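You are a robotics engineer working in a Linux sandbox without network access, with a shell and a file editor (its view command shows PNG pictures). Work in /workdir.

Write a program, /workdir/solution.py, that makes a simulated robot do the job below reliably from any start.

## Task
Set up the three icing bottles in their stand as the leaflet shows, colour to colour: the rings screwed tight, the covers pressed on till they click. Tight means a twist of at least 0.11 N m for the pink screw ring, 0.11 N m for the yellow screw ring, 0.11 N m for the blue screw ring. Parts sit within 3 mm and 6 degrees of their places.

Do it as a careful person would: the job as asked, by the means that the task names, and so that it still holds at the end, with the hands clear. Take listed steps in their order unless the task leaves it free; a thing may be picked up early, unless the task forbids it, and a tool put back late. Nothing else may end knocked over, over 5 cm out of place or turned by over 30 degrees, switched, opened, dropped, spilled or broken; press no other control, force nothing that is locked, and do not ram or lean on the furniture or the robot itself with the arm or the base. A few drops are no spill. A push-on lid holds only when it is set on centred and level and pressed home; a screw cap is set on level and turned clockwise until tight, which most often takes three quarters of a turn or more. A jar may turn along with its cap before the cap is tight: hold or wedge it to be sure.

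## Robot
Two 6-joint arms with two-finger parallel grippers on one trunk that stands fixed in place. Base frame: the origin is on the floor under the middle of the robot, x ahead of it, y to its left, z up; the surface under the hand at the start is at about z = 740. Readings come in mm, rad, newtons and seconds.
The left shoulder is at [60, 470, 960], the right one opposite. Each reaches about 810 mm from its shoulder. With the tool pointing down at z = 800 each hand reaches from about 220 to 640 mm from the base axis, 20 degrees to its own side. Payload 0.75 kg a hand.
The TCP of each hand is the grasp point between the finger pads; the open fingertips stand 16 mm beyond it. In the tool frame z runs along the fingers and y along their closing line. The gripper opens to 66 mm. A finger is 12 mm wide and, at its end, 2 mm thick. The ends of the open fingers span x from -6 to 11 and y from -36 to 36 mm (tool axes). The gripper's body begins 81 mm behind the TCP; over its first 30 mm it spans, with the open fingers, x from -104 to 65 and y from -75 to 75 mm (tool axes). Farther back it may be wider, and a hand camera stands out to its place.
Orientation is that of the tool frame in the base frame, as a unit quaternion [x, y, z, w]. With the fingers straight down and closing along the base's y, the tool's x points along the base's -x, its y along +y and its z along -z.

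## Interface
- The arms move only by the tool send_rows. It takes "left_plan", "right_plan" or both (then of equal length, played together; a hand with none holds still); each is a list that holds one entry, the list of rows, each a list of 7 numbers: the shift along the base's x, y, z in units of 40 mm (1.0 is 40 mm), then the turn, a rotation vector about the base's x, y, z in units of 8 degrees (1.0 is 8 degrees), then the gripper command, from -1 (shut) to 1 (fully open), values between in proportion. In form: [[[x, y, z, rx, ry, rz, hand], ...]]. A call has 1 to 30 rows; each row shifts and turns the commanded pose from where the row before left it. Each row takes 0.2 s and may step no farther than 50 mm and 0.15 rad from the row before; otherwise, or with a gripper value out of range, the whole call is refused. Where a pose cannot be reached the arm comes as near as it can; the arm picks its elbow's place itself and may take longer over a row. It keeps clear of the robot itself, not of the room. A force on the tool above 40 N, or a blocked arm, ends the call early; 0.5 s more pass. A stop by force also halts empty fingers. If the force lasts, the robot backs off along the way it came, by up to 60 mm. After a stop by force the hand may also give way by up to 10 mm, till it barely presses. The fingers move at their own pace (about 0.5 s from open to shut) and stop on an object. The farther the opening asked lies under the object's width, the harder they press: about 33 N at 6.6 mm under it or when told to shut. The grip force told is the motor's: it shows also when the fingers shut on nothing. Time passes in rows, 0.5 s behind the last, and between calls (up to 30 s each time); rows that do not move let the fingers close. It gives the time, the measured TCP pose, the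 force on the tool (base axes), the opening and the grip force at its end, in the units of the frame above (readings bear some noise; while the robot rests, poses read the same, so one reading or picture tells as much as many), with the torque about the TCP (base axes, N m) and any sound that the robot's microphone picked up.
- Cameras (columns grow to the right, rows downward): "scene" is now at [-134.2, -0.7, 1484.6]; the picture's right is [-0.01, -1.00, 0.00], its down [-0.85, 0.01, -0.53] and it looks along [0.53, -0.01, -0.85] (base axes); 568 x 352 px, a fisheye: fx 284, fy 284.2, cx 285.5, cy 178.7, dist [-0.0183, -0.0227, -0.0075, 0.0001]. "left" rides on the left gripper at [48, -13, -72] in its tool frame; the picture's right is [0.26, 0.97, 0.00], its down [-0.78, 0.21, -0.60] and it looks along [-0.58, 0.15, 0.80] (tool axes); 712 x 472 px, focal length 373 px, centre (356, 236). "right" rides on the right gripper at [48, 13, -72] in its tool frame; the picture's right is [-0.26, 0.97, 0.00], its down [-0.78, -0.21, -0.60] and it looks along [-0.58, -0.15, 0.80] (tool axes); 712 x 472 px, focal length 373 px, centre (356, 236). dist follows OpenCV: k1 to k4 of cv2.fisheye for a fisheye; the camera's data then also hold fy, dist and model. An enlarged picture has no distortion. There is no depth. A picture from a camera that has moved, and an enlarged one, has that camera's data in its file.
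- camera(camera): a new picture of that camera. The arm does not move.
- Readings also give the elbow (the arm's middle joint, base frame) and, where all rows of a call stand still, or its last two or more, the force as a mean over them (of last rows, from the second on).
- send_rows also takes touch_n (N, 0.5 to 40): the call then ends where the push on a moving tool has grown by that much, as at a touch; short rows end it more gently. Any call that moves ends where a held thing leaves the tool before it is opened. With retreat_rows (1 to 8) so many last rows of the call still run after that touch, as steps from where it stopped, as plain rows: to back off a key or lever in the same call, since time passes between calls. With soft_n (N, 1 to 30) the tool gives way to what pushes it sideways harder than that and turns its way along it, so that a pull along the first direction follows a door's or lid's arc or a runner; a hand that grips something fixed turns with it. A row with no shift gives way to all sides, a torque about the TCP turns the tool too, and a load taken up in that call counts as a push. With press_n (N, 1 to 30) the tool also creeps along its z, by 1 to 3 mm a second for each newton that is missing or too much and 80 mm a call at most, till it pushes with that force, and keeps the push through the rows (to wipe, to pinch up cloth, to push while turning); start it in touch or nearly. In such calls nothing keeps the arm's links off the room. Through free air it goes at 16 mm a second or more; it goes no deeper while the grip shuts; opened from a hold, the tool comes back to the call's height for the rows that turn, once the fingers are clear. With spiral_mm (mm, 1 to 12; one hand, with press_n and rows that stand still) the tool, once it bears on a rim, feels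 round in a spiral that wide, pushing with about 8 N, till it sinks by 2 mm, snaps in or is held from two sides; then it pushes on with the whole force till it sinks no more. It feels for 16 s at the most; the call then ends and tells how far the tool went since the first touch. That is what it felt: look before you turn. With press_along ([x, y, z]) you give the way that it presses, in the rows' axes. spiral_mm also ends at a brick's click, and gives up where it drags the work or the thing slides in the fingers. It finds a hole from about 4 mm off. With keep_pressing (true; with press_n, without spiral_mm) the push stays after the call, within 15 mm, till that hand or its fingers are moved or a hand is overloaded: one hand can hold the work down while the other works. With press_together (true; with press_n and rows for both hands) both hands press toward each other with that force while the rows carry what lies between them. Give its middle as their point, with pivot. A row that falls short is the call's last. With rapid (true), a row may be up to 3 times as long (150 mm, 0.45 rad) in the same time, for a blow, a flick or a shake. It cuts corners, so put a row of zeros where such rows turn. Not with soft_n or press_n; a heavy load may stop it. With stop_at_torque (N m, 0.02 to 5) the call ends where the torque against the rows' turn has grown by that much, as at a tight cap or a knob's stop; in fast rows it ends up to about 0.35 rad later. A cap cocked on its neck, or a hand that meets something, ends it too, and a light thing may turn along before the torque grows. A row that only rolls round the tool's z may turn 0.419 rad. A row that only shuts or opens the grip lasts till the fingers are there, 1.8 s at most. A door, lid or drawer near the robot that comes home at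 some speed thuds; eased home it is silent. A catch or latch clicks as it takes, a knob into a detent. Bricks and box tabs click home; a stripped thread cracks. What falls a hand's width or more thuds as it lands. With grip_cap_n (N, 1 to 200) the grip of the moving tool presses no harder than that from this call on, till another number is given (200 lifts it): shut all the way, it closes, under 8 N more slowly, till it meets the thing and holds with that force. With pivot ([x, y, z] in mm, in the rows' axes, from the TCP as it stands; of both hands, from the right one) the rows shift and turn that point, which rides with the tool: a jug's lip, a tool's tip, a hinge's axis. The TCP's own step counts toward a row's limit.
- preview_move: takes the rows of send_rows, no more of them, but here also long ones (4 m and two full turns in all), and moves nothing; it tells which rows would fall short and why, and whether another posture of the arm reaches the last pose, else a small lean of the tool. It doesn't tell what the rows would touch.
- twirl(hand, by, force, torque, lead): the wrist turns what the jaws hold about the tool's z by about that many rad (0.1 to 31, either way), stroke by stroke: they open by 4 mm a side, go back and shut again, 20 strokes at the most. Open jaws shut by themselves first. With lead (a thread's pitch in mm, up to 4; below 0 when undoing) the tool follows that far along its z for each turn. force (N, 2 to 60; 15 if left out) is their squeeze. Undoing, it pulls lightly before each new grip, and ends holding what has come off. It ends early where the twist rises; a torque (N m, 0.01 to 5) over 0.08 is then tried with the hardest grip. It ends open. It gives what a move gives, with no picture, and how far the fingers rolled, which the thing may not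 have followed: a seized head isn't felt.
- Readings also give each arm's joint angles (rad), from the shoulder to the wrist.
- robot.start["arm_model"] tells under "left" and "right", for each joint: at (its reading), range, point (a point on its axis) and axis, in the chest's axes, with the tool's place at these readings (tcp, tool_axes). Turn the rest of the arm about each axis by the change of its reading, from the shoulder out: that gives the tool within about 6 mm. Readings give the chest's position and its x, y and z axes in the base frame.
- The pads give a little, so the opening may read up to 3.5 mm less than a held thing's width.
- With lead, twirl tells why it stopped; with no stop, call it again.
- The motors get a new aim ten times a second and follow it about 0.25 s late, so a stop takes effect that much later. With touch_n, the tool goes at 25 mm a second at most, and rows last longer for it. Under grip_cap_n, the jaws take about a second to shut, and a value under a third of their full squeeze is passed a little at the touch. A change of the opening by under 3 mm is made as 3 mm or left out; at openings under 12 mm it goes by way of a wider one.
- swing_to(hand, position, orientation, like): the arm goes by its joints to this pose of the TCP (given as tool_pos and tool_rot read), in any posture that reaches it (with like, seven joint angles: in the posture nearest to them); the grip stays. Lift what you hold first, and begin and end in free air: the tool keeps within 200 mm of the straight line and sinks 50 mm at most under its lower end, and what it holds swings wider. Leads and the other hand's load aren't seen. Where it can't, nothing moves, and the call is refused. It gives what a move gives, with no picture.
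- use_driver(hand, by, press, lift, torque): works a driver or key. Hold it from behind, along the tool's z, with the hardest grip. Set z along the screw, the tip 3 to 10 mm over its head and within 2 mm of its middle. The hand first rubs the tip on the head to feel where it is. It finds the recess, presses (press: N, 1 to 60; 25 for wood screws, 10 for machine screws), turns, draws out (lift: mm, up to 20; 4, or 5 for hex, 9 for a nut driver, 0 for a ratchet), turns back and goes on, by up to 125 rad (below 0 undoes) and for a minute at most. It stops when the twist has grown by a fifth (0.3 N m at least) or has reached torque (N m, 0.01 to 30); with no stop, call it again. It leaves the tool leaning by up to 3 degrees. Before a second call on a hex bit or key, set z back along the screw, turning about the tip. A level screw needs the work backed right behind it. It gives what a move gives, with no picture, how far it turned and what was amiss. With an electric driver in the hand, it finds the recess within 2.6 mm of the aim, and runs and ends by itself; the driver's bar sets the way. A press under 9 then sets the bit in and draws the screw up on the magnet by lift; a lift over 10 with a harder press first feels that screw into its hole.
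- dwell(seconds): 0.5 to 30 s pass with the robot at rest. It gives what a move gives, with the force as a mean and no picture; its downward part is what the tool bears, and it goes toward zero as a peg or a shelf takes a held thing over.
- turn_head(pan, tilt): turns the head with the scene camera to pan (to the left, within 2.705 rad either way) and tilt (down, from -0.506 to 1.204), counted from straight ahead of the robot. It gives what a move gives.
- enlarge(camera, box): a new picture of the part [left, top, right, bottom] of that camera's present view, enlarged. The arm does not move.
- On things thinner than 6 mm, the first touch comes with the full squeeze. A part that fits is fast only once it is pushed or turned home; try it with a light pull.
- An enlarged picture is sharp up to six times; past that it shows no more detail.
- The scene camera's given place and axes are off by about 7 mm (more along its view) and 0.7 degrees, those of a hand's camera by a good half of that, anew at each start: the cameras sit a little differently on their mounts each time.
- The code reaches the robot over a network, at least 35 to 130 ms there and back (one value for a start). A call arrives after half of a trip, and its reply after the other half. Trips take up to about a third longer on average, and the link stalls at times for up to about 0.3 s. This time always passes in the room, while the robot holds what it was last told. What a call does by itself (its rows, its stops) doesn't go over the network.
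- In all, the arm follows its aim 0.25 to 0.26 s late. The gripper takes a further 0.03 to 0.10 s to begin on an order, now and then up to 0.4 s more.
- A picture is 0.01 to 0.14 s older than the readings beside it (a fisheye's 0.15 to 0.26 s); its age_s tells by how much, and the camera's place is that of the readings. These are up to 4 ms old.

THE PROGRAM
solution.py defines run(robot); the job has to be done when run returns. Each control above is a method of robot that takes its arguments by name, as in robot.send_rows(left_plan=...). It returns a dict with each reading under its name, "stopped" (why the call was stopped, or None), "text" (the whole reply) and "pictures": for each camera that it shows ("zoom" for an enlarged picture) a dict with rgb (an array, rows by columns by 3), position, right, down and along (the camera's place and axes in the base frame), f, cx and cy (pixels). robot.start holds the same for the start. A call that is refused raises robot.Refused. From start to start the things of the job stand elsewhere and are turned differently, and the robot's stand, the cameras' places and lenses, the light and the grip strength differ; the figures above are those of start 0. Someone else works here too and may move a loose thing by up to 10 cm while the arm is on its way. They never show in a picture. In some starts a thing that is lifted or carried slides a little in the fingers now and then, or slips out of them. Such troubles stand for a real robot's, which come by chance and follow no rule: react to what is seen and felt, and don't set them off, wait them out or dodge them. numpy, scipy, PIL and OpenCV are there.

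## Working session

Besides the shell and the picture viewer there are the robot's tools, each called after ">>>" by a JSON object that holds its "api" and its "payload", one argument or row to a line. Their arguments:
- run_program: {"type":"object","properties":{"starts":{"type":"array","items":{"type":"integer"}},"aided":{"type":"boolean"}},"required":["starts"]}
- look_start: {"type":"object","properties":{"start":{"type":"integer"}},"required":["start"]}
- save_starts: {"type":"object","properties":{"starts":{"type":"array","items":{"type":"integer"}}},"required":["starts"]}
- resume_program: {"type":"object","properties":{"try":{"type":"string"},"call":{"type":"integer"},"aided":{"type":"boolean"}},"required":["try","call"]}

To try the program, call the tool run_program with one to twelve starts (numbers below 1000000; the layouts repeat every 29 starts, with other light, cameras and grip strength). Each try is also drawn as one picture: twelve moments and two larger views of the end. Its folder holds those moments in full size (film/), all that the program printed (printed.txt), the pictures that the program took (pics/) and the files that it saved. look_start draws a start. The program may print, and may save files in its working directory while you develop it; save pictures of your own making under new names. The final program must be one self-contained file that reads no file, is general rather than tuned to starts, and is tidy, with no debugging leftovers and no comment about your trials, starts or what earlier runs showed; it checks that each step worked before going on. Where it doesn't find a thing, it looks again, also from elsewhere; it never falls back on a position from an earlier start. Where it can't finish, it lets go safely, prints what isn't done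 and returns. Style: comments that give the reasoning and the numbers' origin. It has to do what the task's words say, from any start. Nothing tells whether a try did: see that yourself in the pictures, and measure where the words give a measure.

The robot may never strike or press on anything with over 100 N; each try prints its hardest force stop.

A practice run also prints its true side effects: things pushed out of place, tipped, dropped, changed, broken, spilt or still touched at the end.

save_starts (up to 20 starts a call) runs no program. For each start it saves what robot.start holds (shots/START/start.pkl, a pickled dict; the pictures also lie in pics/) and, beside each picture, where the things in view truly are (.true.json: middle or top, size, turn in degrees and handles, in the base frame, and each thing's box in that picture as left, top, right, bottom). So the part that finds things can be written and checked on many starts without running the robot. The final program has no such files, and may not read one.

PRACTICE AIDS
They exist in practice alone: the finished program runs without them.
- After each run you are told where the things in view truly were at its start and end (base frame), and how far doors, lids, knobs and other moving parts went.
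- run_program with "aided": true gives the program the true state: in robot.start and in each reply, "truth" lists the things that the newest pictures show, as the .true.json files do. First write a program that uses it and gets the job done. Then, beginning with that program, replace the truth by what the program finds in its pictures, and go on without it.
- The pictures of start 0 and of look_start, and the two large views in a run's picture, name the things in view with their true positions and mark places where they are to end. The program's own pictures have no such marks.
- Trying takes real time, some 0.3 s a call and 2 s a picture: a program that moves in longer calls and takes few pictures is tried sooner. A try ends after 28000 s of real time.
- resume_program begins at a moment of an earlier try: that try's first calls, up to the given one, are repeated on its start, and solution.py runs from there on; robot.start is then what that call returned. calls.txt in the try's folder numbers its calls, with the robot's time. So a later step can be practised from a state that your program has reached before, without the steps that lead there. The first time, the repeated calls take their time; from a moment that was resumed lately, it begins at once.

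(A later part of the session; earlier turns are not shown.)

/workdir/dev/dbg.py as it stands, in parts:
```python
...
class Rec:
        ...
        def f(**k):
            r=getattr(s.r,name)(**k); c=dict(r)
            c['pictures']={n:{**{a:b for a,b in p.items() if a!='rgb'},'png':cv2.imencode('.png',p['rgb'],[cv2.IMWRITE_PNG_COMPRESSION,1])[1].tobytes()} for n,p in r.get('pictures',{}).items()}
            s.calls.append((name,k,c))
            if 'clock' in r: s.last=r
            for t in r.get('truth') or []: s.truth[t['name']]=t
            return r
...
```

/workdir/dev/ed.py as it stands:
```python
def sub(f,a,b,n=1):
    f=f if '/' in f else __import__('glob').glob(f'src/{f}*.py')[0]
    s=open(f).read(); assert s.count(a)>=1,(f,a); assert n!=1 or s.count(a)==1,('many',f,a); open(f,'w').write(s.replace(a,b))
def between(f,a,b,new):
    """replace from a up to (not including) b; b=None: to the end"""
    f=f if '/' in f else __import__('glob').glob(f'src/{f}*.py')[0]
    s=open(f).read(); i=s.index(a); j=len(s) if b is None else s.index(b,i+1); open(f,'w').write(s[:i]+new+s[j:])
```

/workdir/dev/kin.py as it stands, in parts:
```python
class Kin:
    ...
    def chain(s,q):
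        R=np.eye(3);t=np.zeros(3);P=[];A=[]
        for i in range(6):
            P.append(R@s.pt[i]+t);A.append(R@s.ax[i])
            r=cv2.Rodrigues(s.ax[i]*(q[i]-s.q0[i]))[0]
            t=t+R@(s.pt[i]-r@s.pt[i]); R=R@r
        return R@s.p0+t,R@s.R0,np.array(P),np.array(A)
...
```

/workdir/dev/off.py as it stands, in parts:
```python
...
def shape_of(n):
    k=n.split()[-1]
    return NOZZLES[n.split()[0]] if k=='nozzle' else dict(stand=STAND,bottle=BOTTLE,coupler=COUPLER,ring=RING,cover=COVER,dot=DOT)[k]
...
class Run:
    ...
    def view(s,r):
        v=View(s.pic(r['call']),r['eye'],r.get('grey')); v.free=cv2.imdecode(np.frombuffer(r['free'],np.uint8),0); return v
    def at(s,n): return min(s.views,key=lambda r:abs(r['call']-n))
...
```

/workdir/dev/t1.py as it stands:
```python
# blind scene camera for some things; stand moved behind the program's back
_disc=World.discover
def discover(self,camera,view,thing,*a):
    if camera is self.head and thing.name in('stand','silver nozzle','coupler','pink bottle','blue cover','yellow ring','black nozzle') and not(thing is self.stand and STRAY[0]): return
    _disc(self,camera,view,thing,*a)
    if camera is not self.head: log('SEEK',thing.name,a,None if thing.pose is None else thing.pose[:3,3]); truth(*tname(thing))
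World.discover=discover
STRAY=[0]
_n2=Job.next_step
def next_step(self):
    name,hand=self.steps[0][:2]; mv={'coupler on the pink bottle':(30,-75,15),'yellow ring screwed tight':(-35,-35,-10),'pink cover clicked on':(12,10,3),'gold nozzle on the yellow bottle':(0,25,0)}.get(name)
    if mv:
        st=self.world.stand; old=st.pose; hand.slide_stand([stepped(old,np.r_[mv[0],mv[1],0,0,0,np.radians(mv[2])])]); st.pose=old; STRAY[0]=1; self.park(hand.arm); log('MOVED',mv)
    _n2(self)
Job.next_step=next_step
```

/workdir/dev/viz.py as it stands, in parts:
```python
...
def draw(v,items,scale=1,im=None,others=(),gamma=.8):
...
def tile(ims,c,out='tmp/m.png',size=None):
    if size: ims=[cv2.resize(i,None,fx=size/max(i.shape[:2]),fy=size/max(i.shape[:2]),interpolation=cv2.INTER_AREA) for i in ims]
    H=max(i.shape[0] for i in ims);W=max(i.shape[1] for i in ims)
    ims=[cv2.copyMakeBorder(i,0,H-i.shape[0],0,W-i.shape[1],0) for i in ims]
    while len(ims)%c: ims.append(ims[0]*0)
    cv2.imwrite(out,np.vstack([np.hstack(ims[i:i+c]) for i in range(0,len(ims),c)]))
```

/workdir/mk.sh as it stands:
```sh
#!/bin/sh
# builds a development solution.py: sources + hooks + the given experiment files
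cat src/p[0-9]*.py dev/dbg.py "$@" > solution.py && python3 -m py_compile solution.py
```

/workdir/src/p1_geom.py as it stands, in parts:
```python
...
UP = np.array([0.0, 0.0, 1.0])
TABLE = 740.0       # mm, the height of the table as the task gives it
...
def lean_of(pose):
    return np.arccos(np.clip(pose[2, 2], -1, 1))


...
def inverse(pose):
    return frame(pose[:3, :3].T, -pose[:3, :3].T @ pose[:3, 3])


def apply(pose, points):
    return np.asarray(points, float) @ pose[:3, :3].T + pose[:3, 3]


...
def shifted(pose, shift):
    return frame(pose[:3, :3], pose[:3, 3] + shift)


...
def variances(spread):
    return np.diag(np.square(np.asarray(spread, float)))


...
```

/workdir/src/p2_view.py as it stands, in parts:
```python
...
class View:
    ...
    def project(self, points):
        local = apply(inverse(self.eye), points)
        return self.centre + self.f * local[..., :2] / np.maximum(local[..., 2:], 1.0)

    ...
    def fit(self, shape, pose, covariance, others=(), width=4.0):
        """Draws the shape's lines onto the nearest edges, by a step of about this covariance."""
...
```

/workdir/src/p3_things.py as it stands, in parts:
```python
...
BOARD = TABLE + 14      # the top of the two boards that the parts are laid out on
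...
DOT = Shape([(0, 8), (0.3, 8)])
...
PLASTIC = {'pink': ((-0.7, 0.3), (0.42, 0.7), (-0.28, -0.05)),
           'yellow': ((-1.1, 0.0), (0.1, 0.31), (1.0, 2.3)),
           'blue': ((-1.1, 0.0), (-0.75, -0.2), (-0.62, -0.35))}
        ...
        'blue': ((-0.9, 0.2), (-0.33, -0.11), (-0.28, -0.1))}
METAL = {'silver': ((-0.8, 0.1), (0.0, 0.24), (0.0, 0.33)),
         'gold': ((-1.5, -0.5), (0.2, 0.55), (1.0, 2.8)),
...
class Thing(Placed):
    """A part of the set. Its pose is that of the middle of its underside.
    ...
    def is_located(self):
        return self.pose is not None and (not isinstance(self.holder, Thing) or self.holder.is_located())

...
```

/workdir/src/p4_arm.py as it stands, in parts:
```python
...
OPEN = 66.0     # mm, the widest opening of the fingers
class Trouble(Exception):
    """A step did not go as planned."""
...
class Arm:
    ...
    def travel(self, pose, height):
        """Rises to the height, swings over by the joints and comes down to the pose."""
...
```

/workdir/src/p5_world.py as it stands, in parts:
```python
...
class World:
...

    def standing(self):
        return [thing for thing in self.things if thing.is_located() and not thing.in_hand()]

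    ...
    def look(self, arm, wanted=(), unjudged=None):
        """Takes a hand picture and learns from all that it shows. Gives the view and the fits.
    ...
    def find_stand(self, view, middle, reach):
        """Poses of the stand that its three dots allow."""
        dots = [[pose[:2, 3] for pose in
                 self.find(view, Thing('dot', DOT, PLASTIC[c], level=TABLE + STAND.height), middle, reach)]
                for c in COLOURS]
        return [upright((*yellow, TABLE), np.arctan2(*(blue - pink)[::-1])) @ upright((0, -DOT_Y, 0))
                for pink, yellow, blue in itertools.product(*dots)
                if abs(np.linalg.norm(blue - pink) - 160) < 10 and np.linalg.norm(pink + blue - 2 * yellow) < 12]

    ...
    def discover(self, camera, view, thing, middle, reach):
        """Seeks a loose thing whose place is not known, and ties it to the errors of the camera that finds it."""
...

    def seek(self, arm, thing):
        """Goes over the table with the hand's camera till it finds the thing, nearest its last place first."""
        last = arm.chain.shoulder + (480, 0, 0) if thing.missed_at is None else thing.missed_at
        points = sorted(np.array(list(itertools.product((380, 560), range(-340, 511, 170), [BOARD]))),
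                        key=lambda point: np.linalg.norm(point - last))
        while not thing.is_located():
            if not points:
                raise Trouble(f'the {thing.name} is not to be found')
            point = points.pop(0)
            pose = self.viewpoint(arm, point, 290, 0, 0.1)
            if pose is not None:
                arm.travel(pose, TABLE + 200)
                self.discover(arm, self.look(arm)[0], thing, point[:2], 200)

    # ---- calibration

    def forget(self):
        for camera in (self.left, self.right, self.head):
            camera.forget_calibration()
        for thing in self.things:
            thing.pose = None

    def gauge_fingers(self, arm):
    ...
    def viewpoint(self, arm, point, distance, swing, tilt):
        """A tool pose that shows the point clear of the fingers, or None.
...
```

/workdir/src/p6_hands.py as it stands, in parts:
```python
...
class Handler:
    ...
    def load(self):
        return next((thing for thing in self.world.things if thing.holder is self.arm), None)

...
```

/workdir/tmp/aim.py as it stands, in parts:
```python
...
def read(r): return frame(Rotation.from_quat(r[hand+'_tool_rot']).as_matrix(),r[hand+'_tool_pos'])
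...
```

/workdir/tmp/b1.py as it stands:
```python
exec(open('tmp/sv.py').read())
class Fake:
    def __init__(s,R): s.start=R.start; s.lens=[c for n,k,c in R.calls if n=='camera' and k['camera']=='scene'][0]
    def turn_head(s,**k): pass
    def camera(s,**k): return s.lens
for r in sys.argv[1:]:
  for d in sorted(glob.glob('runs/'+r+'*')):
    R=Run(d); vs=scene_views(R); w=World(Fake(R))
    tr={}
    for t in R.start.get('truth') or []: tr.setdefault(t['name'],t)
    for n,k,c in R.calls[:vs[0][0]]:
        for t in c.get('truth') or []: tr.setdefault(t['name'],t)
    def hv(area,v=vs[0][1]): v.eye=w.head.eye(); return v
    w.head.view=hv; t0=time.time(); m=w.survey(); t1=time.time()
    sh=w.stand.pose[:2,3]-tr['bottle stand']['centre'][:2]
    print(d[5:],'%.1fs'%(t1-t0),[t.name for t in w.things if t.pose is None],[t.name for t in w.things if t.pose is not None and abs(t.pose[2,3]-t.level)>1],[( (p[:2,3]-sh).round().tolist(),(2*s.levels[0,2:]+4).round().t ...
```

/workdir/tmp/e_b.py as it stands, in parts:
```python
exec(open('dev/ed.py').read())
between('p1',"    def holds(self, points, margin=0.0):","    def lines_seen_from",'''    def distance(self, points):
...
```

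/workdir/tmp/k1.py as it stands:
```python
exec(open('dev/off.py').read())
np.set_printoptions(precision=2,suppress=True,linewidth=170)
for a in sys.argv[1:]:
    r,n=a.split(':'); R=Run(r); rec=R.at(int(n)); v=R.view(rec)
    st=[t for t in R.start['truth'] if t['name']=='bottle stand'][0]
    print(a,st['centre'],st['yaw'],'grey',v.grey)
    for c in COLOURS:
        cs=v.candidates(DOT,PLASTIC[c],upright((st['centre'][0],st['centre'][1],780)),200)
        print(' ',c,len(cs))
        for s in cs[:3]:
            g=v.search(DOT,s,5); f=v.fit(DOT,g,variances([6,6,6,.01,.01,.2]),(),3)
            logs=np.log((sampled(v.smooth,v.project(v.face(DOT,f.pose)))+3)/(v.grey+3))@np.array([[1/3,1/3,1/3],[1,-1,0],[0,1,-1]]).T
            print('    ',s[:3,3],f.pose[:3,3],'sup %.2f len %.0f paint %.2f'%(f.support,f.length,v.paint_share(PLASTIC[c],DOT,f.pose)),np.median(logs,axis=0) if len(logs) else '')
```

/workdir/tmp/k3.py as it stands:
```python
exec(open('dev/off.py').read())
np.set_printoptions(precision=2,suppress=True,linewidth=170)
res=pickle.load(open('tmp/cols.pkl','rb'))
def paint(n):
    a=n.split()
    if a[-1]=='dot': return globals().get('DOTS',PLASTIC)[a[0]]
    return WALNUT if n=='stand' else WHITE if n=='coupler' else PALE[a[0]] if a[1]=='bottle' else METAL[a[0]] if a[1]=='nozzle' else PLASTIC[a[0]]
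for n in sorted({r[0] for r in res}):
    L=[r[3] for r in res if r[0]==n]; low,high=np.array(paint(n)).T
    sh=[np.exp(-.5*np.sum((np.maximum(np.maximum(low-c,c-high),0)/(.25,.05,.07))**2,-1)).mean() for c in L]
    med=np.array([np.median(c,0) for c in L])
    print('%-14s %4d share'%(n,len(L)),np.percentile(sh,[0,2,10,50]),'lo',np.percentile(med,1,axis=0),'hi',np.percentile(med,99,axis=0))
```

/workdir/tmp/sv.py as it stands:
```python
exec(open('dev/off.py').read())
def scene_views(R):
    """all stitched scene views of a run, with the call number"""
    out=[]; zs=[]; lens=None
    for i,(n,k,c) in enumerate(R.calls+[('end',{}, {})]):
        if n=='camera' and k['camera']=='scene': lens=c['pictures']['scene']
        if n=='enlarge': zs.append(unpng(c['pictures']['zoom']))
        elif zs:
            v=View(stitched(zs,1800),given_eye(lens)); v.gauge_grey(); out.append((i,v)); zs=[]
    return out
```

View /workdir/tmp/m.png

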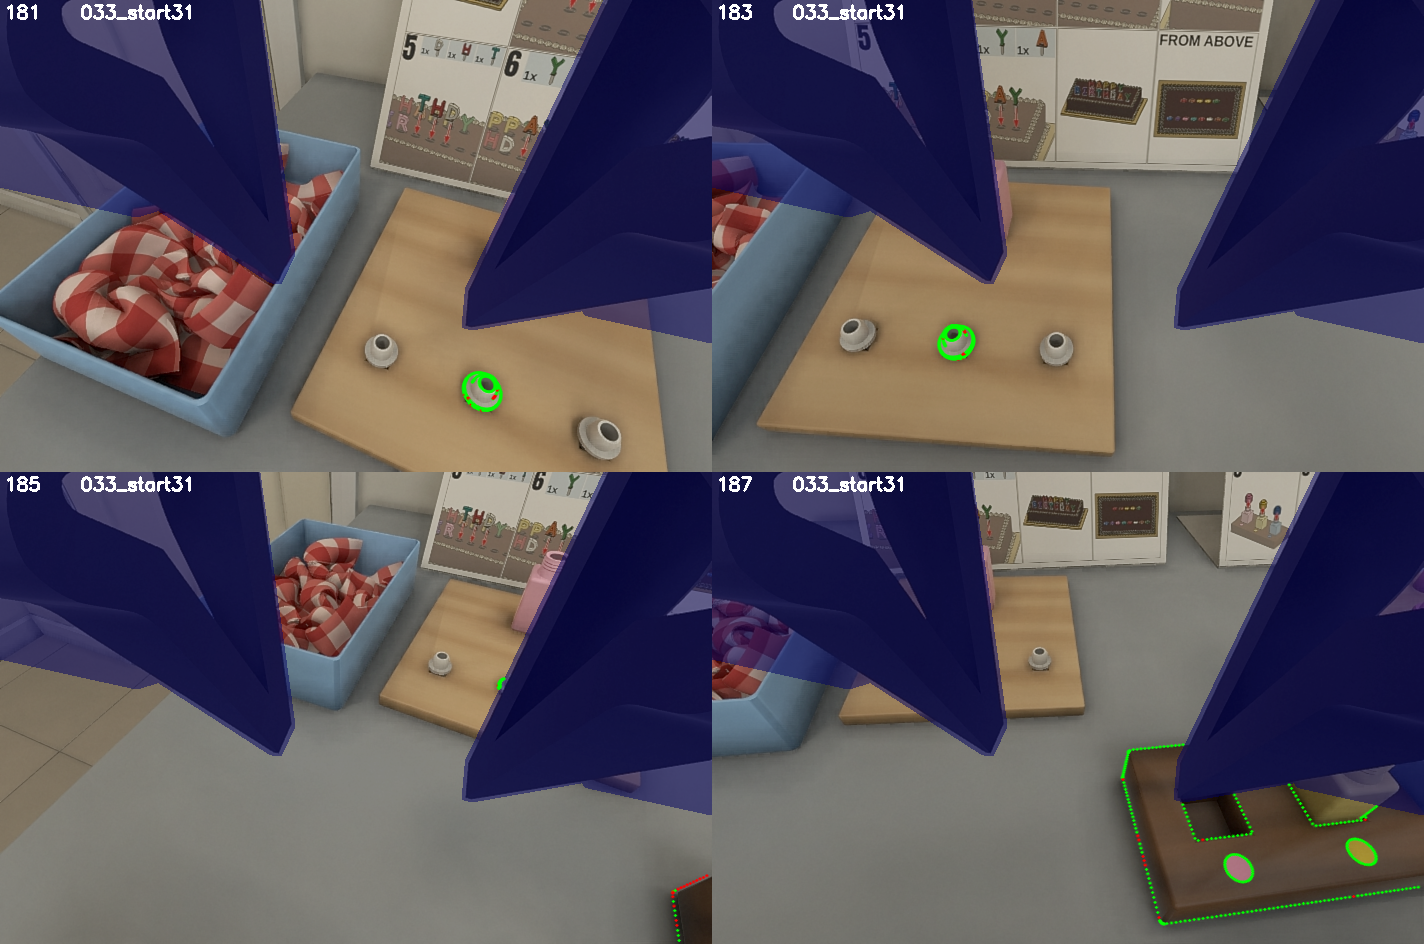

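```bash
cd /workdir && rm -rf tmp/src_v4 && cp -r src tmp/src_v4 && python3 - <<'E'
exec(open('dev/ed.py').read())
sub('p3',"""METAL = {""","""DOTS = {'pink': ((-0.7, 0.35), (0.38, 0.65), (-0.28, -0.05)),
        'yellow': ((-1.0, 0.25), (0.1, 0.3), (0.7, 2.3)),
        'blue': ((-1.0, 0.1), (-0.75, -0.13), (-0.62, -0.32))}
METAL = {""")
sub('p5',"Thing('dot', DOT, PLASTIC[c],","Thing('dot', DOT, DOTS[c],")
between('p5',"    def seek(self, arm, thing):","    # ---- calibration",'''    def seek(self, arm, thing):
        """Goes over the table with the hand's camera till it finds the thing, nearest its last place first.

        Between the open fingers a strip of about 150 mm shows, so the views lie 100 mm apart.
        """
        last = arm.chain.shoulder + (480, 0, 0) if thing.missed_at is None else thing.missed_at
        points = sorted(np.array(list(itertools.product((400, 580), range(-340, 561, 100), [BOARD]))),
                        key=lambda point: np.linalg.norm(point - last))
        while not thing.is_located():
            if not points:
                raise Trouble(f'the {thing.name} is not to be found')
            point = points.pop(0)
            pose = self.viewpoint(arm, point, 290, 0, 0.1)
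            if pose is not None:
                if self.load(arm) is None:
                    arm.asked_opening = OPEN
                arm.travel(pose, TABLE + 200)
                self.discover(arm, self.look(arm)[0], thing, point[:2], 200)

''')
sub('p5',"""    def standing(self):""","""    def load(self, arm):
        return next((thing for thing in self.things if thing.holder is arm), None)

    def standing(self):""")
sub('p6',"return next((thing for thing in self.world.things if thing.holder is self.arm), None)","return self.world.load(self.arm)")
E
sed -i "s/PLASTIC\[c\]/DOTS[c]/g" tmp/k1.py; python3 tmp/k3.py | grep dot; python3 tmp/b1.py 031 2>&1 | cut -c1-60
```

```text
blue dot        177 share [0.68 0.84 0.99 1.  ] lo [-0.54 -0.46 -0.5 ] hi [-0.09 -0.16 -0.36]
pink dot        218 share [0.89 1.   1.   1.  ] lo [-0.25  0.4  -0.22] hi [ 0.21  0.54 -0.1 ]
yellow dot      249 share [0.84 0.98 1.   1.  ] lo [-0.6   0.14  0.78] hi [0.05 0.2  1.53]
```

```bash
cd /workdir && python3 tmp/b1.py 031 2>&1 | tail -5 | cut -c1-200; ls runs | tail -30 | tr '\n' ' '
```

```text
030_start8 030_start9 031_start11 031_start12 031_start13 031_start14 031_start15 031_start16 031_start17 031_start18 031_start19 031_start20 031_start21 031_start22 032_start23 032_start24 032_start25 032_start26 032_start27 032_start28 032_start29 032_start30 032_start31 032_start32 032_start33 032_start34 033_start27 033_start30 033_start31 033_start4 
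```

```bash
cd /workdir && time python3 -u tmp/b1.py 031_start11 2>&1 | tail -5 | cut -c1-250; echo rc $?; free -m; df -h /workdir | tail -1; cat tmp/b2.py | head -30
```

```text
031_start11 9.3s [] [] [([555.0, -166.0], [220.0, 240.0], 90), ([581.0, 445.0], [227.0, 244.0], 87)] [571.0, 427.0] -93.0 again False []
rc 0
               total        used        free      shared  buff/cache   available
Mem:            3984         351        3372          13         497        3633
Swap:              0           0           0
/dev/vda        252G   11G   71G  14% /
exec(open('tmp/sv.py').read())
class Fake:
    def __init__(s,R): s.start=R.start; s.lens=[c for n,k,c in R.calls if n=='camera' and k['camera']=='scene'][0]
    def turn_head(s,**k): pass
    def camera(s,**k): return s.lens
ims=[]
for d in sorted(glob.glob('runs/03[12]*')):
    R=Run(d); v=scene_views(R)[0][1]; w=World(Fake(R)); v.eye=w.head.eye()
    t=[t for t in R.start['truth'] if t['name']=='bottle stand'][0]; P=upright((*t['centre'][:2],TABLE),np.radians(t['yaw'])); o=[]
    for c in COLOURS:
        p=P@upright((POCKET_X[c],DOT_Y,40)); cs=v.candidates(DOT,PLASTIC[c],p,30,3)
        if not cs: o.append(c+' NOCAND'); continue
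        f=v.fit(DOT,v.search(DOT,cs[0],5),variances([6,6,6,.01,.01,.2]),(),3)
        logs=np.log((sampled(v.smooth,v.project(f.pose[:3,3][None]))+3)/(v.grey+3))@np.array([[1/3]*3,[1,-1,0],[0,1,-1]]).T
        allc=v.candidates(DOT,PLASTIC[c],upright((505,100,780)),(255,540),100); rank=[i for i,a in enumerate(allc) if np.linalg.norm(a[:3,3]-cs[0][:3,3])<5]
        o.append('%s %.2f %.2f %s r%s'%(c[0],f.support,v.paint_share(PLASTIC[c],DOT,f.pose),logs[0],rank))
    print(d[14:],*o)
real	0m16.721s
user	0m13.745s
sys	0m2.001s
```

```bash
cd /workdir && (for d in runs/031* runs/032*; do python3 -u tmp/b1.py $(basename $d) 2>&1 | tail -1 | cut -c1-40; done > tmp/b1.out &) ; ./mk.sh dev/j1.py dev/t1.py
```

```text
(no output)
```

>>> {"api": "run_program", "payload": {
  "starts": [31,30,27,4],
  "aided": true
}}

```text
start 31: the program ran to its end; ended at 2081 s after 1235 calls; force stops 0; side effects: none; picture: runs/034_start31/film.png
truly, at the start (base frame, mm): bottle stand middle [511.0, 111.0, 760.0], turned -95.0 degrees; pink icing bottle middle [640.0, 412.0, 795.0], turned -93.0 degrees; white coupler middle [529.0, 488.0, 759.0], turned -93.0 degrees; silver nozzle middle [473.0, -243.0, 771.0], turned -90.0 degrees; yellow icing bottle middle [637.0, 343.0, 795.0], turned -93.0 degrees; gold nozzle middle [473.0, -103.0, 771.0], turned -90.0 degrees; blue icing bottle middle [644.0, 482.0, 795.0], turned -93.0 degrees; black nozzle middle [473.0, -173.0, 771.0], turned -90.0 degrees; pink screw ring middle [548.0, -103.0, 767.0], turned 90.0 degrees; pink nozzle cover middle [623.0, -173.0, 772.0], turned 90.0 degrees; yellow screw ring middle [548.0, -173.0, 767.0], turned 90.0 degrees; yellow nozzle cover middle [623.0, -243.0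, 772.0], turned 90.0 degrees; blue screw ring middle [548.0, -243.0, 767.0], turned 90.0 degrees; blue nozzle cover middle [623.0, -103.0, 772.0], turned 90.0 degrees; nozzle board middle [548.0, -173.0, 747.0], turned -90.0 degrees
truly, at the end (base frame, mm): bottle stand middle [513.0, 105.0, 760.0], turned -95.0 degrees; pink icing bottle middle [519.0, 184.0, 795.0], turned -95.0 degrees; yellow icing bottle middle [513.0, 104.0, 795.0], turned -95.0 degrees; blue icing bottle middle [505.0, 25.0, 795.0], turned 175.0 degrees; pink screw ring middle [519.0, 184.0, 838.0], turned 103.0 degrees; pink nozzle cover middle [519.0, 184.0, 862.0], turned 115.0 degrees; yellow screw ring middle [513.0, 104.0, 838.0], turned 102.0 degrees; yellow nozzle cover middle [513.0, 104.0, 862.0], turned 110.0 degrees; blue screw ring middle [505.0, 25.0, 838.0], turned 100.0 degrees; blue nozzle cover middle [505.0, 25.0, 862.0], turned 60.0 degrees; red tea towel middle [567.0, 646.0, 763.0], its own corners [[450.0, 716.0, 775.0], [475.0, 564.0, 793.0], [669.0, 574.0, 779.0], [686.0, 711.0, 756.0]], 21% lying open; blue washing tub middle [568.0, 642.0, 772.0], turned -90.0 degrees; teal t-shirt middle [629.0, -505.0, 775.0], its own corners (two of the hem, then the upper outer ends) [[710.0, -510.0, 742.0], [634.0, -528.0, 741.0], [613.0, -407.0, 741.0], [690.0, -578.0, 743.0]], the middle of its top edge [537.0, -453.0, 742.0], 17% lying open; bottle board middle [586.0, 415.0, 747.0], turned -93.0 degrees
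missing 26 ['blue cover', 'yellow ring', 'pink bottle', 'coupler', 'coupler', 'coupler', 'silver nozzle', 'black nozzle', 'stand']
missing 80 ['blue cover', 'yellow ring', 'pink bottle', 'coupler', 'coupler', 'silver nozzle', 'black nozzle']
missing 130 ['blue cover', 'yellow ring', 'pink bottle', 'coupler', 'coupler', 'silver nozzle', 'black nozzle']
T: 246 the pink bottle is not where it was
missing 258 ['blue cover', 'yellow ring', 'coupler', 'coupler', 'silver nozzle', 'black nozzle']
missing 276 ['blue cover', 'yellow ring', 'coupler', 'coupler', 'silver nozzle', 'black nozzle']
missing 419 ['blue cover', 'yellow ring', 'silver nozzle', 'black nozzle']
missing 448 ['blue cover', 'yellow ring', 'silver nozzle', 'black nozzle']
T: 519 the silver nozzle does not sit in its place
missing 531 ['blue cover', 'yellow ring', 'black nozzle']
T: 775 the yellow bottle is not where it was
missing 787 ['blue cover']
missing 805 ['blue cover']
All three bottles are set up.
1235

start 30: the program ran to its end; ended at 1894 s after 1154 calls; force stops 0; side effects: none; picture: runs/034_start30/film.png
truly, at the start (base frame, mm): bottle stand middle [523.0, 115.0, 760.0], turned -92.0 degrees; pink icing bottle middle [630.0, 423.0, 795.0], turned -83.0 degrees; white coupler middle [507.0, 478.0, 759.0], turned -83.0 degrees; silver nozzle middle [473.0, -243.0, 771.0], turned -90.0 degrees; yellow icing bottle middle [639.0, 354.0, 795.0], turned -83.0 degrees; gold nozzle middle [473.0, -103.0, 771.0], turned -90.0 degrees; blue icing bottle middle [621.0, 492.0, 795.0], turned -83.0 degrees; black nozzle middle [473.0, -173.0, 771.0], turned -90.0 degrees; pink screw ring middle [548.0, -103.0, 767.0], turned 90.0 degrees; pink nozzle cover middle [623.0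, -173.0, 772.0], turned 90.0 degrees; yellow screw ring middle [548.0, -173.0, 767.0], turned 90.0 degrees; yellow nozzle cover middle [623.0, -243.0, 772.0], turned 90.0 degrees; blue screw ring middle [548.0, -243.0, 767.0], turned 90.0 degrees; blue nozzle cover middle [623.0, -103.0, 772.0], turned 90.0 degrees; nozzle board middle [548.0, -173.0, 747.0], turned -90.0 degrees
truly, at the end (base frame, mm): bottle stand middle [525.0, 110.0, 760.0], turned -92.0 degrees; pink icing bottle middle [527.0, 189.0, 795.0], turned -92.0 degrees; yellow icing bottle middle [525.0, 110.0, 795.0], turned -92.0 degrees; blue icing bottle middle [522.0, 30.0, 795.0], turned 178.0 degrees; pink screw ring middle [527.0, 189.0, 838.0], turned 108.0 degrees; pink nozzle cover middle [527.0, 189.0, 862.0], turned 124.0 degrees; yellow screw ring middle [525.0, 110.0, 838.0], turned 118.0 degrees; yellow nozzle cover middle [525.0, 110.0, 862.0], turned 125.0 degrees; blue screw ring middle [522.0, 30.0, 838.0], turned 118.0 degrees; blue nozzle cover middle [522.0, 30.0, 862.0], turned 76.0 degrees; bottle board middle [574.0, 417.0, 747.0], turned -83.0 degrees; red tea towel middle [567.0, 646.0, 763.0], its own corners [[450.0, 716.0, 775.0], [475.0, 564.0, 793.0], [669.0, 574.0, 779.0], [686.0, 711.0, 756.0]], 21% lying open; blue washing tub middle [568.0, 642.0, 772.0], turned -90.0 degrees; teal t-shirt middle [629.0, -505.0, 775.0], its own corners (two of the hem, then the upper outer ends) [[710.0, -509.0, 742.0], [634.0, -528.0, 741.0], [613.0, -406.0, 741.0], [690.0, -578.0, 743.0]], the middle of its top edge [537.0, -452.0, 742.0], 17% lying open
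missing 26 ['blue cover', 'yellow ring', 'pink bottle', 'coupler', 'coupler', 'coupler', 'silver nozzle', 'black nozzle', 'stand']
missing 82 ['blue cover', 'yellow ring', 'pink bottle', 'coupler', 'coupler', 'silver nozzle', 'black nozzle']
missing 120 ['blue cover', 'yellow ring', 'pink bottle', 'coupler', 'coupler', 'silver nozzle', 'black nozzle']
T: 239 the pink bottle is not where it was
missing 251 ['blue cover', 'yellow ring', 'coupler', 'coupler', 'silver nozzle', 'black nozzle']
missing 269 ['blue cover', 'yellow ring', 'coupler', 'coupler', 'silver nozzle', 'black nozzle']
T: 289 the coupler is not where it was
missing 301 ['blue cover', 'yellow ring', 'coupler', 'coupler', 'coupler', 'silver nozzle', 'black nozzle']
missing 434 ['blue cover', 'yellow ring', 'silver nozzle', 'black nozzle']
missing 463 ['blue cover', 'yellow ring', 'silver nozzle', 'black nozzle']
T: 731 the yellow bottle is not where it was
missing 743 ['blue cover']
All three bottles are set up.
1154

start 27: the program ran to its end; ended at 1914 s after 1180 calls; force stops 0; side effects: none; picture: runs/034_start27/film.png
truly, at the start (base frame, mm): bottle stand middle [548.0, 156.0, 760.0], turned -79.0 degrees; pink icing bottle middle [605.0, 419.0, 795.0], turned -91.0 degrees; silver nozzle middle [473.0, -243.0, 771.0], turned -90.0 degrees; yellow icing bottle middle [604.0, 349.0, 795.0], turned -91.0 degrees; gold nozzle middle [473.0, -103.0, 771.0], turned -90.0 degrees; blue icing bottle middle [606.0, 489.0, 795.0], turned -91.0 degrees; white coupler middle [489.0, 350.0, 759.0], turned -91.0 degrees; black nozzle middle [473.0, -173.0, 771.0], turned -90.0 degrees; pink screw ring middle [548.0, -103.0, 767.0], turned 90.0 degrees; pink nozzle cover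 middle [623.0, -173.0, 772.0], turned 90.0 degrees; yellow screw ring middle [548.0, -173.0, 767.0], turned 90.0 degrees; yellow nozzle cover middle [623.0, -243.0, 772.0], turned 90.0 degrees; blue screw ring middle [548.0, -243.0, 767.0], turned 90.0 degrees; blue nozzle cover middle [623.0, -103.0, 772.0], turned 90.0 degrees; nozzle board middle [548.0, -173.0, 747.0], turned -90.0 degrees; teal t-shirt middle [629.0, -505.0, 775.0], its own corners (two of the hem, then the upper outer ends) [[710.0, -510.0, 742.0], [634.0, -528.0, 741.0], [613.0, -407.0, 741.0], [690.0, -578.0, 743.0]], the middle of its top edge [537.0, -453.0, 742.0], 17% lying open
truly, at the end (base frame, mm): bottle stand middle [547.0, 149.0, 760.0], turned -80.0 degrees; pink icing bottle middle [532.0, 227.0, 795.0], turned -80.0 degrees; yellow icing bottle middle [547.0, 149.0, 795.0], turned -80.0 degrees; blue icing bottle middle [561.0, 71.0, 795.0], turned -170.0 degrees; pink screw ring middle [532.0, 227.0, 838.0], turned 120.0 degrees; pink nozzle cover middle [532.0, 227.0, 862.0], turned 137.0 degrees; yellow screw ring middle [547.0, 149.0, 838.0], turned 130.0 degrees; yellow nozzle cover middle [547.0, 149.0, 862.0], turned 138.0 degrees; blue screw ring middle [561.0, 71.0, 838.0], turned 122.0 degrees; blue nozzle cover middle [561.0, 71.0, 862.0], turned 87.0 degrees; bottle board middle [551.0, 419.0, 747.0], turned -91.0 degrees; red tea towel middle [567.0, 646.0, 763.0], its own corners [[450.0, 716.0, 775.0], [475.0, 564.0, 793.0], [669.0, 574.0, 779.0], [686.0, 711.0, 756.0]], 21% lying open; blue washing tub middle [568.0, 642.0, 772.0], turned -90.0 degrees; teal t-shirt middle [629.0, -505.0, 775.0], its own corners (two of the hem, then the upper outer ends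) [[710.0, -510.0, 742.0], [634.0, -528.0, 741.0], [613.0, -407.0, 741.0], [690.0, -578.0, 743.0]], the middle of its top edge [537.0, -453.0, 742.0], 17% lying open
missing 26 ['blue cover', 'yellow ring', 'pink bottle', 'coupler', 'coupler', 'coupler', 'silver nozzle', 'black nozzle', 'stand']
missing 80 ['blue cover', 'yellow ring', 'pink bottle', 'coupler', 'coupler', 'silver nozzle', 'black nozzle']
missing 120 ['blue cover', 'yellow ring', 'pink bottle', 'coupler', 'coupler', 'silver nozzle', 'black nozzle']
T: 250 the pink bottle is not where it was
missing 262 ['blue cover', 'yellow ring', 'coupler', 'coupler', 'silver nozzle', 'black nozzle']
missing 280 ['blue cover', 'yellow ring', 'coupler', 'coupler', 'silver nozzle', 'black nozzle']
missing 421 ['blue cover', 'yellow ring', 'silver nozzle', 'black nozzle']
missing 450 ['blue cover', 'yellow ring', 'silver nozzle', 'black nozzle']
T: 710 the yellow bottle is not where it was
missing 722 ['blue cover']
T: 805 the blue ring is not between the fingers
missing 818 ['blue cover']
All three bottles are set up.
1180

start 4: the program ran to its end; ended at 1884 s after 1087 calls; force stops 0; side effects: none; picture: runs/034_start4/film.png
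truly, at the start (base frame, mm): bottle stand middle [537.0, 135.0, 760.0], turned -68.0 degrees; pink icing bottle middle [639.0, 416.0, 795.0], turned -88.0 degrees; silver nozzle middle [473.0, -243.0, 771.0], turned -90.0 degrees; yellow icing bottle middle [642.0, 346.0, 795.0], turned -88.0 degrees; gold nozzle middle [473.0, -103.0, 771.0], turned -90.0 degrees; blue icing bottle middle [636.0, 486.0, 795.0], turned -88.0 degrees; black nozzle middle [473.0, -173.0, 771.0], turned -90.0 degrees; pink screw ring middle [548.0, -103.0, 767.0], turned 90.0 degrees; pink nozzle cover middle [623.0, -173.0, 772.0], turned 90.0 degrees; yellow screw ring middle [548.0, -173.0, 767.0], turned 90.0 degrees; yellow nozzle cover middle [623.0, -243.0, 772.0], turned 90.0 degrees; blue screw ring middle [548.0, -243.0, 767.0], turned 90.0 degrees; blue nozzle cover middle [623.0, -103.0, 772.0], turned 90.0 degrees; nozzle board middle [548.0, -173.0, 747.0], turned -90.0 degrees; teal t-shirt middle [629.0, -505.0, 775.0], its own corners (two of the hem, then the upper outer ends) [[710.0, -510.0, 742.0], [634.0, -528.0, 741.0], [613.0, -407.0, 741.0], [690.0, -578.0, 743.0]], the middle of its top edge [537.0, -453.0, 742.0], 17% lying open
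truly, at the end (base frame, mm): bottle stand middle [536.0, 129.0, 760.0], turned -70.0 degrees; pink icing bottle middle [509.0, 204.0, 795.0], turned -70.0 degrees; yellow icing bottle middle [536.0, 128.0, 795.0], turned -160.0 degrees; blue icing bottle middle [563.0, 54.0, 795.0], turned -160.0 degrees; pink screw ring middle [509.0, 204.0, 838.0], turned 129.0 degrees; pink nozzle cover middle [509.0, 204.0, 862.0], turned 146.0 degrees; yellow screw ring middle [536.0, 128.0, 838.0], turned 139.0 degrees; yellow nozzle cover middle [536.0, 128.0, 862.0], turned 147.0 degrees; blue screw ring middle [563.0, 54.0, 838.0], turned 140.0 degrees; blue nozzle cover middle [563.0, 54.0, 862.0], turned 99.0 degrees; red tea towel middle [567.0, 646.0, 763.0], its own corners [[450.0, 716.0, 775.0], [475.0, 564.0, 793.0], [669.0, 574.0, 779.0], [686.0, 711.0, 756.0]], 21% lying open; blue washing tub middle [568.0, 642.0, 772.0], turned -90.0 degrees; bottle board middle [584.0, 414.0, 747.0], turned -88.0 degrees; teal t-shirt middle [629.0, -505.0, 775.0], its own corners (two of the hem, then the upper outer ends) [[710.0, -510.0, 742.0], [634.0, -528.0, 741.0], [613.0, -407.0, 741.0], [690.0, -578.0, 743.0]], the middle of its top edge [537.0, -453.0, 742.0], 17% lying open
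missing 26 ['blue cover', 'yellow ring', 'pink bottle', 'coupler', 'coupler', 'coupler', 'silver nozzle', 'black nozzle', 'stand']
missing 78 ['blue cover', 'yellow ring', 'pink bottle', 'coupler', 'coupler', 'silver nozzle', 'black nozzle']
missing 130 ['blue cover', 'yellow ring', 'pink bottle', 'coupler', 'coupler', 'silver nozzle', 'black nozzle']
T: 259 the pink bottle is not where it was
missing 271 ['blue cover', 'yellow ring', 'coupler', 'coupler', 'silver nozzle', 'black nozzle']
missing 289 ['blue cover', 'yellow ring', 'coupler', 'coupler', 'silver nozzle', 'black nozzle']
missing 410 ['blue cover', 'yellow ring', 'silver nozzle', 'black nozzle']
missing 439 ['blue cover', 'yellow ring', 'silver nozzle', 'black nozzle']
All three bottles are set up.
1087
```

```bash
cd /workdir && cat tmp/b1.out | cut -c1-40 | tr '\n' ';'; echo; grep -n "TROUBLE" runs/034_start31/log.txt | head -3; awk '/STEP silver nozzle/{f=1} f&&!/sight/{print} /does not sit/{if(f)exit}' runs/034_start31/log.txt | cut -c1-190 | tail -42; echo ----; grep -B22 "not between" runs/034_start27/log.txt | cut -c1-190
```

```text
031_start11 9.4s [] [] [([555.0, -166.0];031_start12 9.3s [] [] [([537.0, -177.0];031_start13 9.4s [] [] [([534.0, -174.0];031_start14 9.4s [] [] [([535.0, -165.0];031_start15 9.9s [] [] [([531.0, -178.0];031_start16 10.6s [] [] [([553.0, -173.0;031_start17 13.9s [] [] [([549.0, -167.0;031_start18 12.1s [] [] [([548.0, -180.0;031_start19 12.9s [] [] [([539.0, -170.0;031_start20 11.4s [] [] [([556.0, -169.0;031_start21 10.1s [] [] [([555.0, -172.0;031_start22 11.3s [] [] [([551.0, -179.0;032_start23 14.0s [] [] [([547.0, -174.0;032_start24 10.2s [] [] [([540.0, -169.0;032_start25 11.5s [] [] [([558.0, -171.0;032_start26 11.2s [] [] [([540.0, -171.0;032_start27 10.5s [] []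 [([552.0, -179.0;032_start28 10.7s [] [] [([543.0, -175.0;032_start29 10.7s [] [] [([550.0, -172.0;032_start30 11.1s [] [] [([551.0, -167.0;032_start31 10.0s [] [] [([555.0, -168.0;032_start32 10.3s [] [] [([540.0, -171.0;032_start33 10.4s [] [] [([555.0, -168.0;032_start34 10.6s [] [] [([539.0, -170.0;
388:[246 406s] TROUBLE ('the pink bottle is not where it was',)
819:[519 830s] TROUBLE ('the silver nozzle does not sit in its place',)
1255:[775 1281s] TROUBLE ('the yellow bottle is not where it was',)
[469 750s] look right [ 315.2  -359.28  933.21] off [-0.47  0.03 -0.27 -0.28  1.1   3.16] play [ 0.22  0.43  0.89  0.66  1.95 -0.14] mount [ 0.79  3.68 -3.42] [-0.34 -0.16  0.08]
[469 750s] SEEK silver nozzle (array([ 400., -340.]), 200) [ 472.83 -245.79  753.99]
[469 750s]    TRUTH silver nozzle [473.0, -243.0, 771.0] yaw -90.0 tilt 0 [754.0, 788.0] 
[470 756s]  move r 17 at [ 451.2 -257.6  836.3] err [0.4 0.1 1.3] dq [-1 -4  2  2 -3 -7] sag [ 0  0 -1  1 -1  2]  op 39.0 
[471 756s] look right [ 450.96 -257.55  836.22] off [-0.47  0.03 -0.27 -0.29  1.1   3.16] play [ 0.21  0.14  0.26  0.57  0.52 -0.33] mount [ 0.79  3.68 -3.42] [-0.34 -0.17  0.08]
[472 761s]  move r 12 at [ 473.9 -244.6  790.2] err [-2.  -0.2 -1.2] dq [ 2  0  6 -1 -2  4] sag [ 0  0 -2  1  0  1]  op 39.0 
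[477 767s]  home [-2.1 -0.2 16.8] -> [ 0.4 -0.3  0.5] 5 calls
[478 767s] look right [ 476.34 -244.43  773.8 ] off [-0.46  0.04 -0.28 -0.3   1.11  3.17] play [ 0.28  0.18  0.18  0.85  0.02 -0.08] mount [ 0.81  3.69 -3.41] [-0.34 -0.17  0.08]
[479 768s]  grip 0 -> 17.6 33.3 F [-4.3, -2.6, 1.9] at [ 476.69 -243.89  773.64]  
[480 771s]  move r 5 at [ 476.1 -243.8  784.5] err [-0.6  0.1 -1.1] dq [ 1  2  1 -2  0  0] sag [ 0  0 -2  1  0  1]  op 17.6 
[481 773s]  move r 4 at [ 476.5 -243.7  808.8] err [ 0.4  0.1 -0.7] dq [ 0  2  0  0 -3  0] sag [ 0 -1 -2  0  1  1]  op 17.6 
[482 773s] look right [ 476.39 -243.73  808.7 ] off [-0.47  0.04 -0.27 -0.3   1.09  3.17] play [0.13 0.21 0.26 0.83 0.2  0.4 ] mount [ 0.8   3.71 -3.43] [-0.35 -0.17  0.08]
[483 778s]  move r 16 at [334.3 -83.6 903.4] err [-1.   0.4  1.2] dq [ 0 -2  0  5  3  6] sag [ 0  0 -2  0  0  1]  op 17.6 
[484 778s] look right [334.45 -83.77 903.96] off [-0.47  0.03 -0.29 -0.29  1.13  3.16] play [-0.19 -0.64 -0.36 -0.56  0.89  0.01] mount [ 0.8   3.71 -3.42] [-0.34 -0.17  0.08]
[485 781s]  move r 6 at [334.8 -83.5 891.9] err [-0.3 -0.4  0.7] dq [ 1 -2  2 -2  1  2] sag [ 0  1 -2  0  0  1]  op 17.6 
[491 788s]  home [-0.2 -0.4 18.7] -> [ 0.5 -0.1  0.9] 6 calls
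[492 788s] look right [335.45 -83.16 874.45] off [-0.48  0.03 -0.29 -0.28  1.14  3.15] play [-0.15 -0.7  -0.5  -0.    1.07  0.06] mount [ 0.78  3.73 -3.44] [-0.33 -0.15  0.08]
[493 792s]  move r 8 at [333.4 -83.1 892.7] err [-1.2  0.1  1.3] dq [ 1 -7  8  3 -6 -9] sag [ 0  2 -3  0  1  1]  op 17.6 
[499 799s]  home [-1.2  0.2 19.3] -> [ 1.1  0.6 -0.2] 6 calls
[500 799s] look right [335.86 -82.61 873.32] off [-0.48  0.02 -0.29 -0.27  1.15  3.15] play [-0.08 -0.62 -0.44 -0.14  0.86 -0.13] mount [ 0.78  3.73 -3.44] [-0.33 -0.15  0.08]
[501 802s]  move r 8 at [333.8 -83.9 890.1] err [-0.8 -0.8 -1.4] dq [ 1 -2  8 -1 -5 -2] sag [ 0  2 -5  0  3  1]  op 17.6 
[508 811s]  home [-0.8 -0.8 16.6] -> [ 0.1 -0.2 -1.8] 7 calls
[509 811s] look right [334.82 -83.38 871.72] off [-0.48  0.02 -0.3  -0.27  1.17  3.15] play [-0.06 -0.36 -0.22 -0.44  0.88  0.48] mount [ 0.79  3.74 -3.44] [-0.33 -0.16  0.08]
[509 811s] LINED silver nozzle (np.float64(14.925544068596992), 0) miss [ 0.07 -0.1  12.21] at [332.58 -86.93 851.86] seat [332.5  -86.83 839.65] tilt 2 lean 0.5
[509 811s]    TRUTH pink icing bottle [332.0, -86.0, 795.0] yaw -89.0 tilt 0 [754.0, 836.0] 
[509 811s]    TRUTH silver nozzle [332.0, -86.0, 869.0] yaw -64.0 tilt 1 [851.0, 886.0] 
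[510 815s]  feel 20.2 5 True moved [  0.9   1.3 -12.9] F [-0.2, 0.0, 3.1] 
[511 816s]  grip 21.646577693040992 -> 21.8 0.0 F [-1.2, -2.2, 0.3] at [335.48 -82.27 858.94]  
[512 817s]  grip 32.646577693040996 -> 32.6 0.1 F [-2.0, -1.6, -0.2] at [335.26 -82.47 859.04]  
[514 822s]  move r 10 at [ 319.3 -103.6  910.2] err [ 0.2  1.8 -0.4] dq [ 2  5 -7 -1  1  2] sag [ 0  0 -2  0  2  1]  op 32.6 
[515 822s] look right [ 319.47 -103.69  909.71] off [-0.47  0.01 -0.26 -0.29  1.15  3.17] play [ 0.02  0.43  0.34 -1.51 -1.01  0.08] mount [ 0.82  3.74 -3.42] [-0.33 -0.18  0.08]
[515 822s] INSPECT silver nozzle sup 0.86 len 160 off [-0.17  0.42  3.25] lean 1.5
[515 822s]    TRUTH silver nozzle [333.0, -85.0, 856.0] yaw -64.0 tilt 0 [839.0, 873.0] 
[516 825s]  move r 8 at [ 333.4 -102.7  917.5] err [0.5 0.6 1.4] dq [-1 -1 -3  3  2  0] sag [ 0  0 -1  0  2  1]  op 32.6 
[517 825s] look right [ 333.29 -103.    917.1 ] off [-0.47 -0.01 -0.22 -0.28  1.13  3.18] play [-0.06  0.54  0.59 -0.36 -0.41  0.16] mount [ 0.83  3.75 -3.41] [-0.32 -0.19  0.08]
[517 825s] INSPECT silver nozzle sup 0.81 len 160 off [ 0.44 -0.22  2.91] lean 3.6
[517 825s]    TRUTH silver nozzle [333.0, -85.0, 856.0] yaw -64.0 tilt 0 [839.0, 873.0] 
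[518 830s]  move r 13 at [318.6 -96.2 915.9] err [-0.2  0.1 -0.3] dq [ 2  0  2 -3 -3  3] sag [ 0  0 -2  1  2  0]  op 32.6 
[519 830s] look right [318.81 -96.34 915.56] off [-0.47 -0.02 -0.2  -0.3   1.12  3.21] play [-0.09  0.59  0.35 -1.15 -1.15 -0.47] mount [ 0.85  3.73 -3.4 ] [-0.34 -0.2   0.08]
[519 830s] INSPECT silver nozzle sup 0.83 len 161 off [0.01 0.9  3.87] lean 4.0
[519 830s]    TRUTH silver nozzle [333.0, -85.0, 856.0] yaw -64.0 tilt 0 [839.0, 873.0] 
[519 830s] TROUBLE ('the silver nozzle does not sit in its place',)
----
[796 1302s] look right [ 279.07 -201.63  909.76] off [ 0.74  0.22 -0.35 -1.2  -0.87  1.95] play [ 0.15 -0.17 -0.07 -0.51 -0.13  0.11] mount [0.86 5.95 2.84] [ 0.38  0.06 -0.03]
[796 1302s] INSPECT yellow ring sup 0.91 len 191 off [-0.34 -0.22  0.42] lean 1.0
[796 1302s]    TRUTH yellow screw ring [294.0, -180.0, 838.0] yaw 109.0 tilt 0 [825.0, 850.0] 
[796 1302s] STEP blue ring screwed tight
[796 1302s] CHECKPOINT 796 blue ring screwed tight
[797 1308s]  move r 19 at [ 528.6 -251.9  827. ] err [-0.3 -0.3  0.2] dq [-1  1 -3  3  5  2] sag [ 0  0  2  0 -4 -1]  op 53.3 
[798 1308s]    sight pink cover  sup 0.95 len 205 chi 0.3 miss [-0.7  -0.    0.51] [ 0.18 -0.16  1.03] -> [ 626.2  -170.37  754.15]
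[798 1308s]    sight yellow cover  sup 0.96 len 207 chi 0.2 miss [ 0.73  0.07 -0.64] [ 0.05 -0.06 -0.83] -> [ 626.68 -240.48  754.12]
[798 1308s]    sight blue ring  NONE
[798 1308s]    sight blue ring  NONE
[798 1308s]    sight blue ring  NONE
[798 1308s]    sight blue ring  sup 0.98 len 217 chi 5.2 miss [ 6.73 20.57  0.41] [-0.11  0.01 -5.49] -> [ 558.42 -220.38  754.35]
[798 1308s] look right [ 528.72 -252.08  826.94] off [ 0.74  0.22 -0.35 -1.2  -0.87  1.94] play [-0.19  0.01  0.01 -0.59 -0.    0.27] mount [0.86 5.95 2.84] [ 0.38  0.06 -0.03]
[799 1312s]  move r 11 at [ 558.3 -220.6  793.3] err [-2.  -1.1 -1.3] dq [ 1 -3 10 -3 -1  0] sag [ 0  0  1  0 -3 -1]  op 53.3 
[804 1317s]  home [-2.1 -1.2 16.7] -> [0.4 0.6 1. ] 5 calls
[805 1317s]    sight pink cover  sup 0.95 len 201 chi 0.2 miss [-0.24  0.18  0.1 ] [ 0.01 -0.09  1.04] -> [ 626.21 -170.35  754.15]
[805 1317s]    sight yellow cover  sup 0.97 len 116 chi 0.4 miss [-0.22 -0.19  0.09] [-0.16  0.03  0.34] -> [ 626.65 -240.49  754.12]
[805 1317s]    sight blue ring  NONE
[805 1317s]    sight blue ring  NONE
[805 1317s]    sight blue ring  NONE
[805 1317s]    sight blue ring  NONE
[805 1317s] look right [ 560.97 -218.77  777.43] off [ 0.74  0.22 -0.35 -1.2  -0.87  1.94] play [-0.19  0.11 -0.04 -0.5  -0.35  0.17] mount [0.86 5.95 2.84] [ 0.38  0.06 -0.03]
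[805 1317s] TROUBLE ('the blue ring is not between the fingers',)
```

```bash
cd /workdir && cat > tmp/k4.py <<'E'
exec(open('dev/off.py').read())
np.set_printoptions(precision=2,suppress=True,linewidth=170)
ims=[]; R=Run(sys.argv[1]); name=sys.argv[2]
for n in sys.argv[3:]:
    rec=R.at(int(n)); v=R.view(rec); th=dict(rec['things']); home=th[name]; s=shape_of(name)
    oth=[(shape_of(a),p) for a,p in rec['things'] if a!=name]
    fits=[v.fit(s,shifted(home,UP*h),variances([1,1,2,.05,.05,.03]),oth,5) for h in np.arange(0,14,2.5)]
    print(n,[('%.2f'%f.support,(inverse(home)@f.pose)[:3,3].round(1).tolist(),round(np.degrees(lean_of(f.pose)),1)) for f in fits])
    c=v.project(apply(home,UP*12)).astype(int); x0,y0=max(c[0]-60,0),max(c[1]-70,0)
    for ps in ([],[(s,home)],[(s,max(fits,key=lambda f:f.support).pose)]):
        ims.append(draw(v,ps,3)[y0*3:(y0+140)*3,x0*3:(x0+120)*3][::-1,::-1].copy())
tile(ims,3)
E
python3 tmp/k4.py 034_start31 "silver nozzle" 515 517 519
```

```text
515 [('0.86', [0.6, 0.5, 1.6], np.float64(0.8)), ('0.86', [0.2, 0.5, 2.3], np.float64(1.1)), ('0.86', [0.1, 0.4, 2.7], np.float64(1.3)), ('0.86', [-0.2, 0.4, 3.2], np.float64(1.6)), ('0.54', [0.3, 0.6, 8.9], np.float64(3.9)), ('0.53', [-0.0, 0.5, 9.8], np.float64(4.2))]
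517 [('0.70', [-0.9, -1.0, 0.1], np.float64(3.6)), ('0.79', [1.3, 0.5, 0.4], np.float64(2.3)), ('0.80', [1.0, 0.2, 1.3], np.float64(2.8)), ('0.80', [0.7, -0.0, 2.2], np.float64(3.2)), ('0.81', [0.4, -0.2, 2.9], np.float64(3.6)), ('0.78', [0.1, -0.5, 4.1], np.float64(4.4))]
519 [('0.81', [1.1, 0.6, 1.2], np.float64(2.9)), ('0.82', [0.9, 0.7, 1.8], np.float64(3.2)), ('0.82', [0.6, 0.8, 2.4], np.float64(3.4)), ('0.82', [0.3, 0.9, 3.0], np.float64(3.7)), ('0.83', [0.0, 0.9, 3.9], np.float64(4.2)), ('0.33', [-0.9, 0.9, 10.2], np.float64(2.5))]
```

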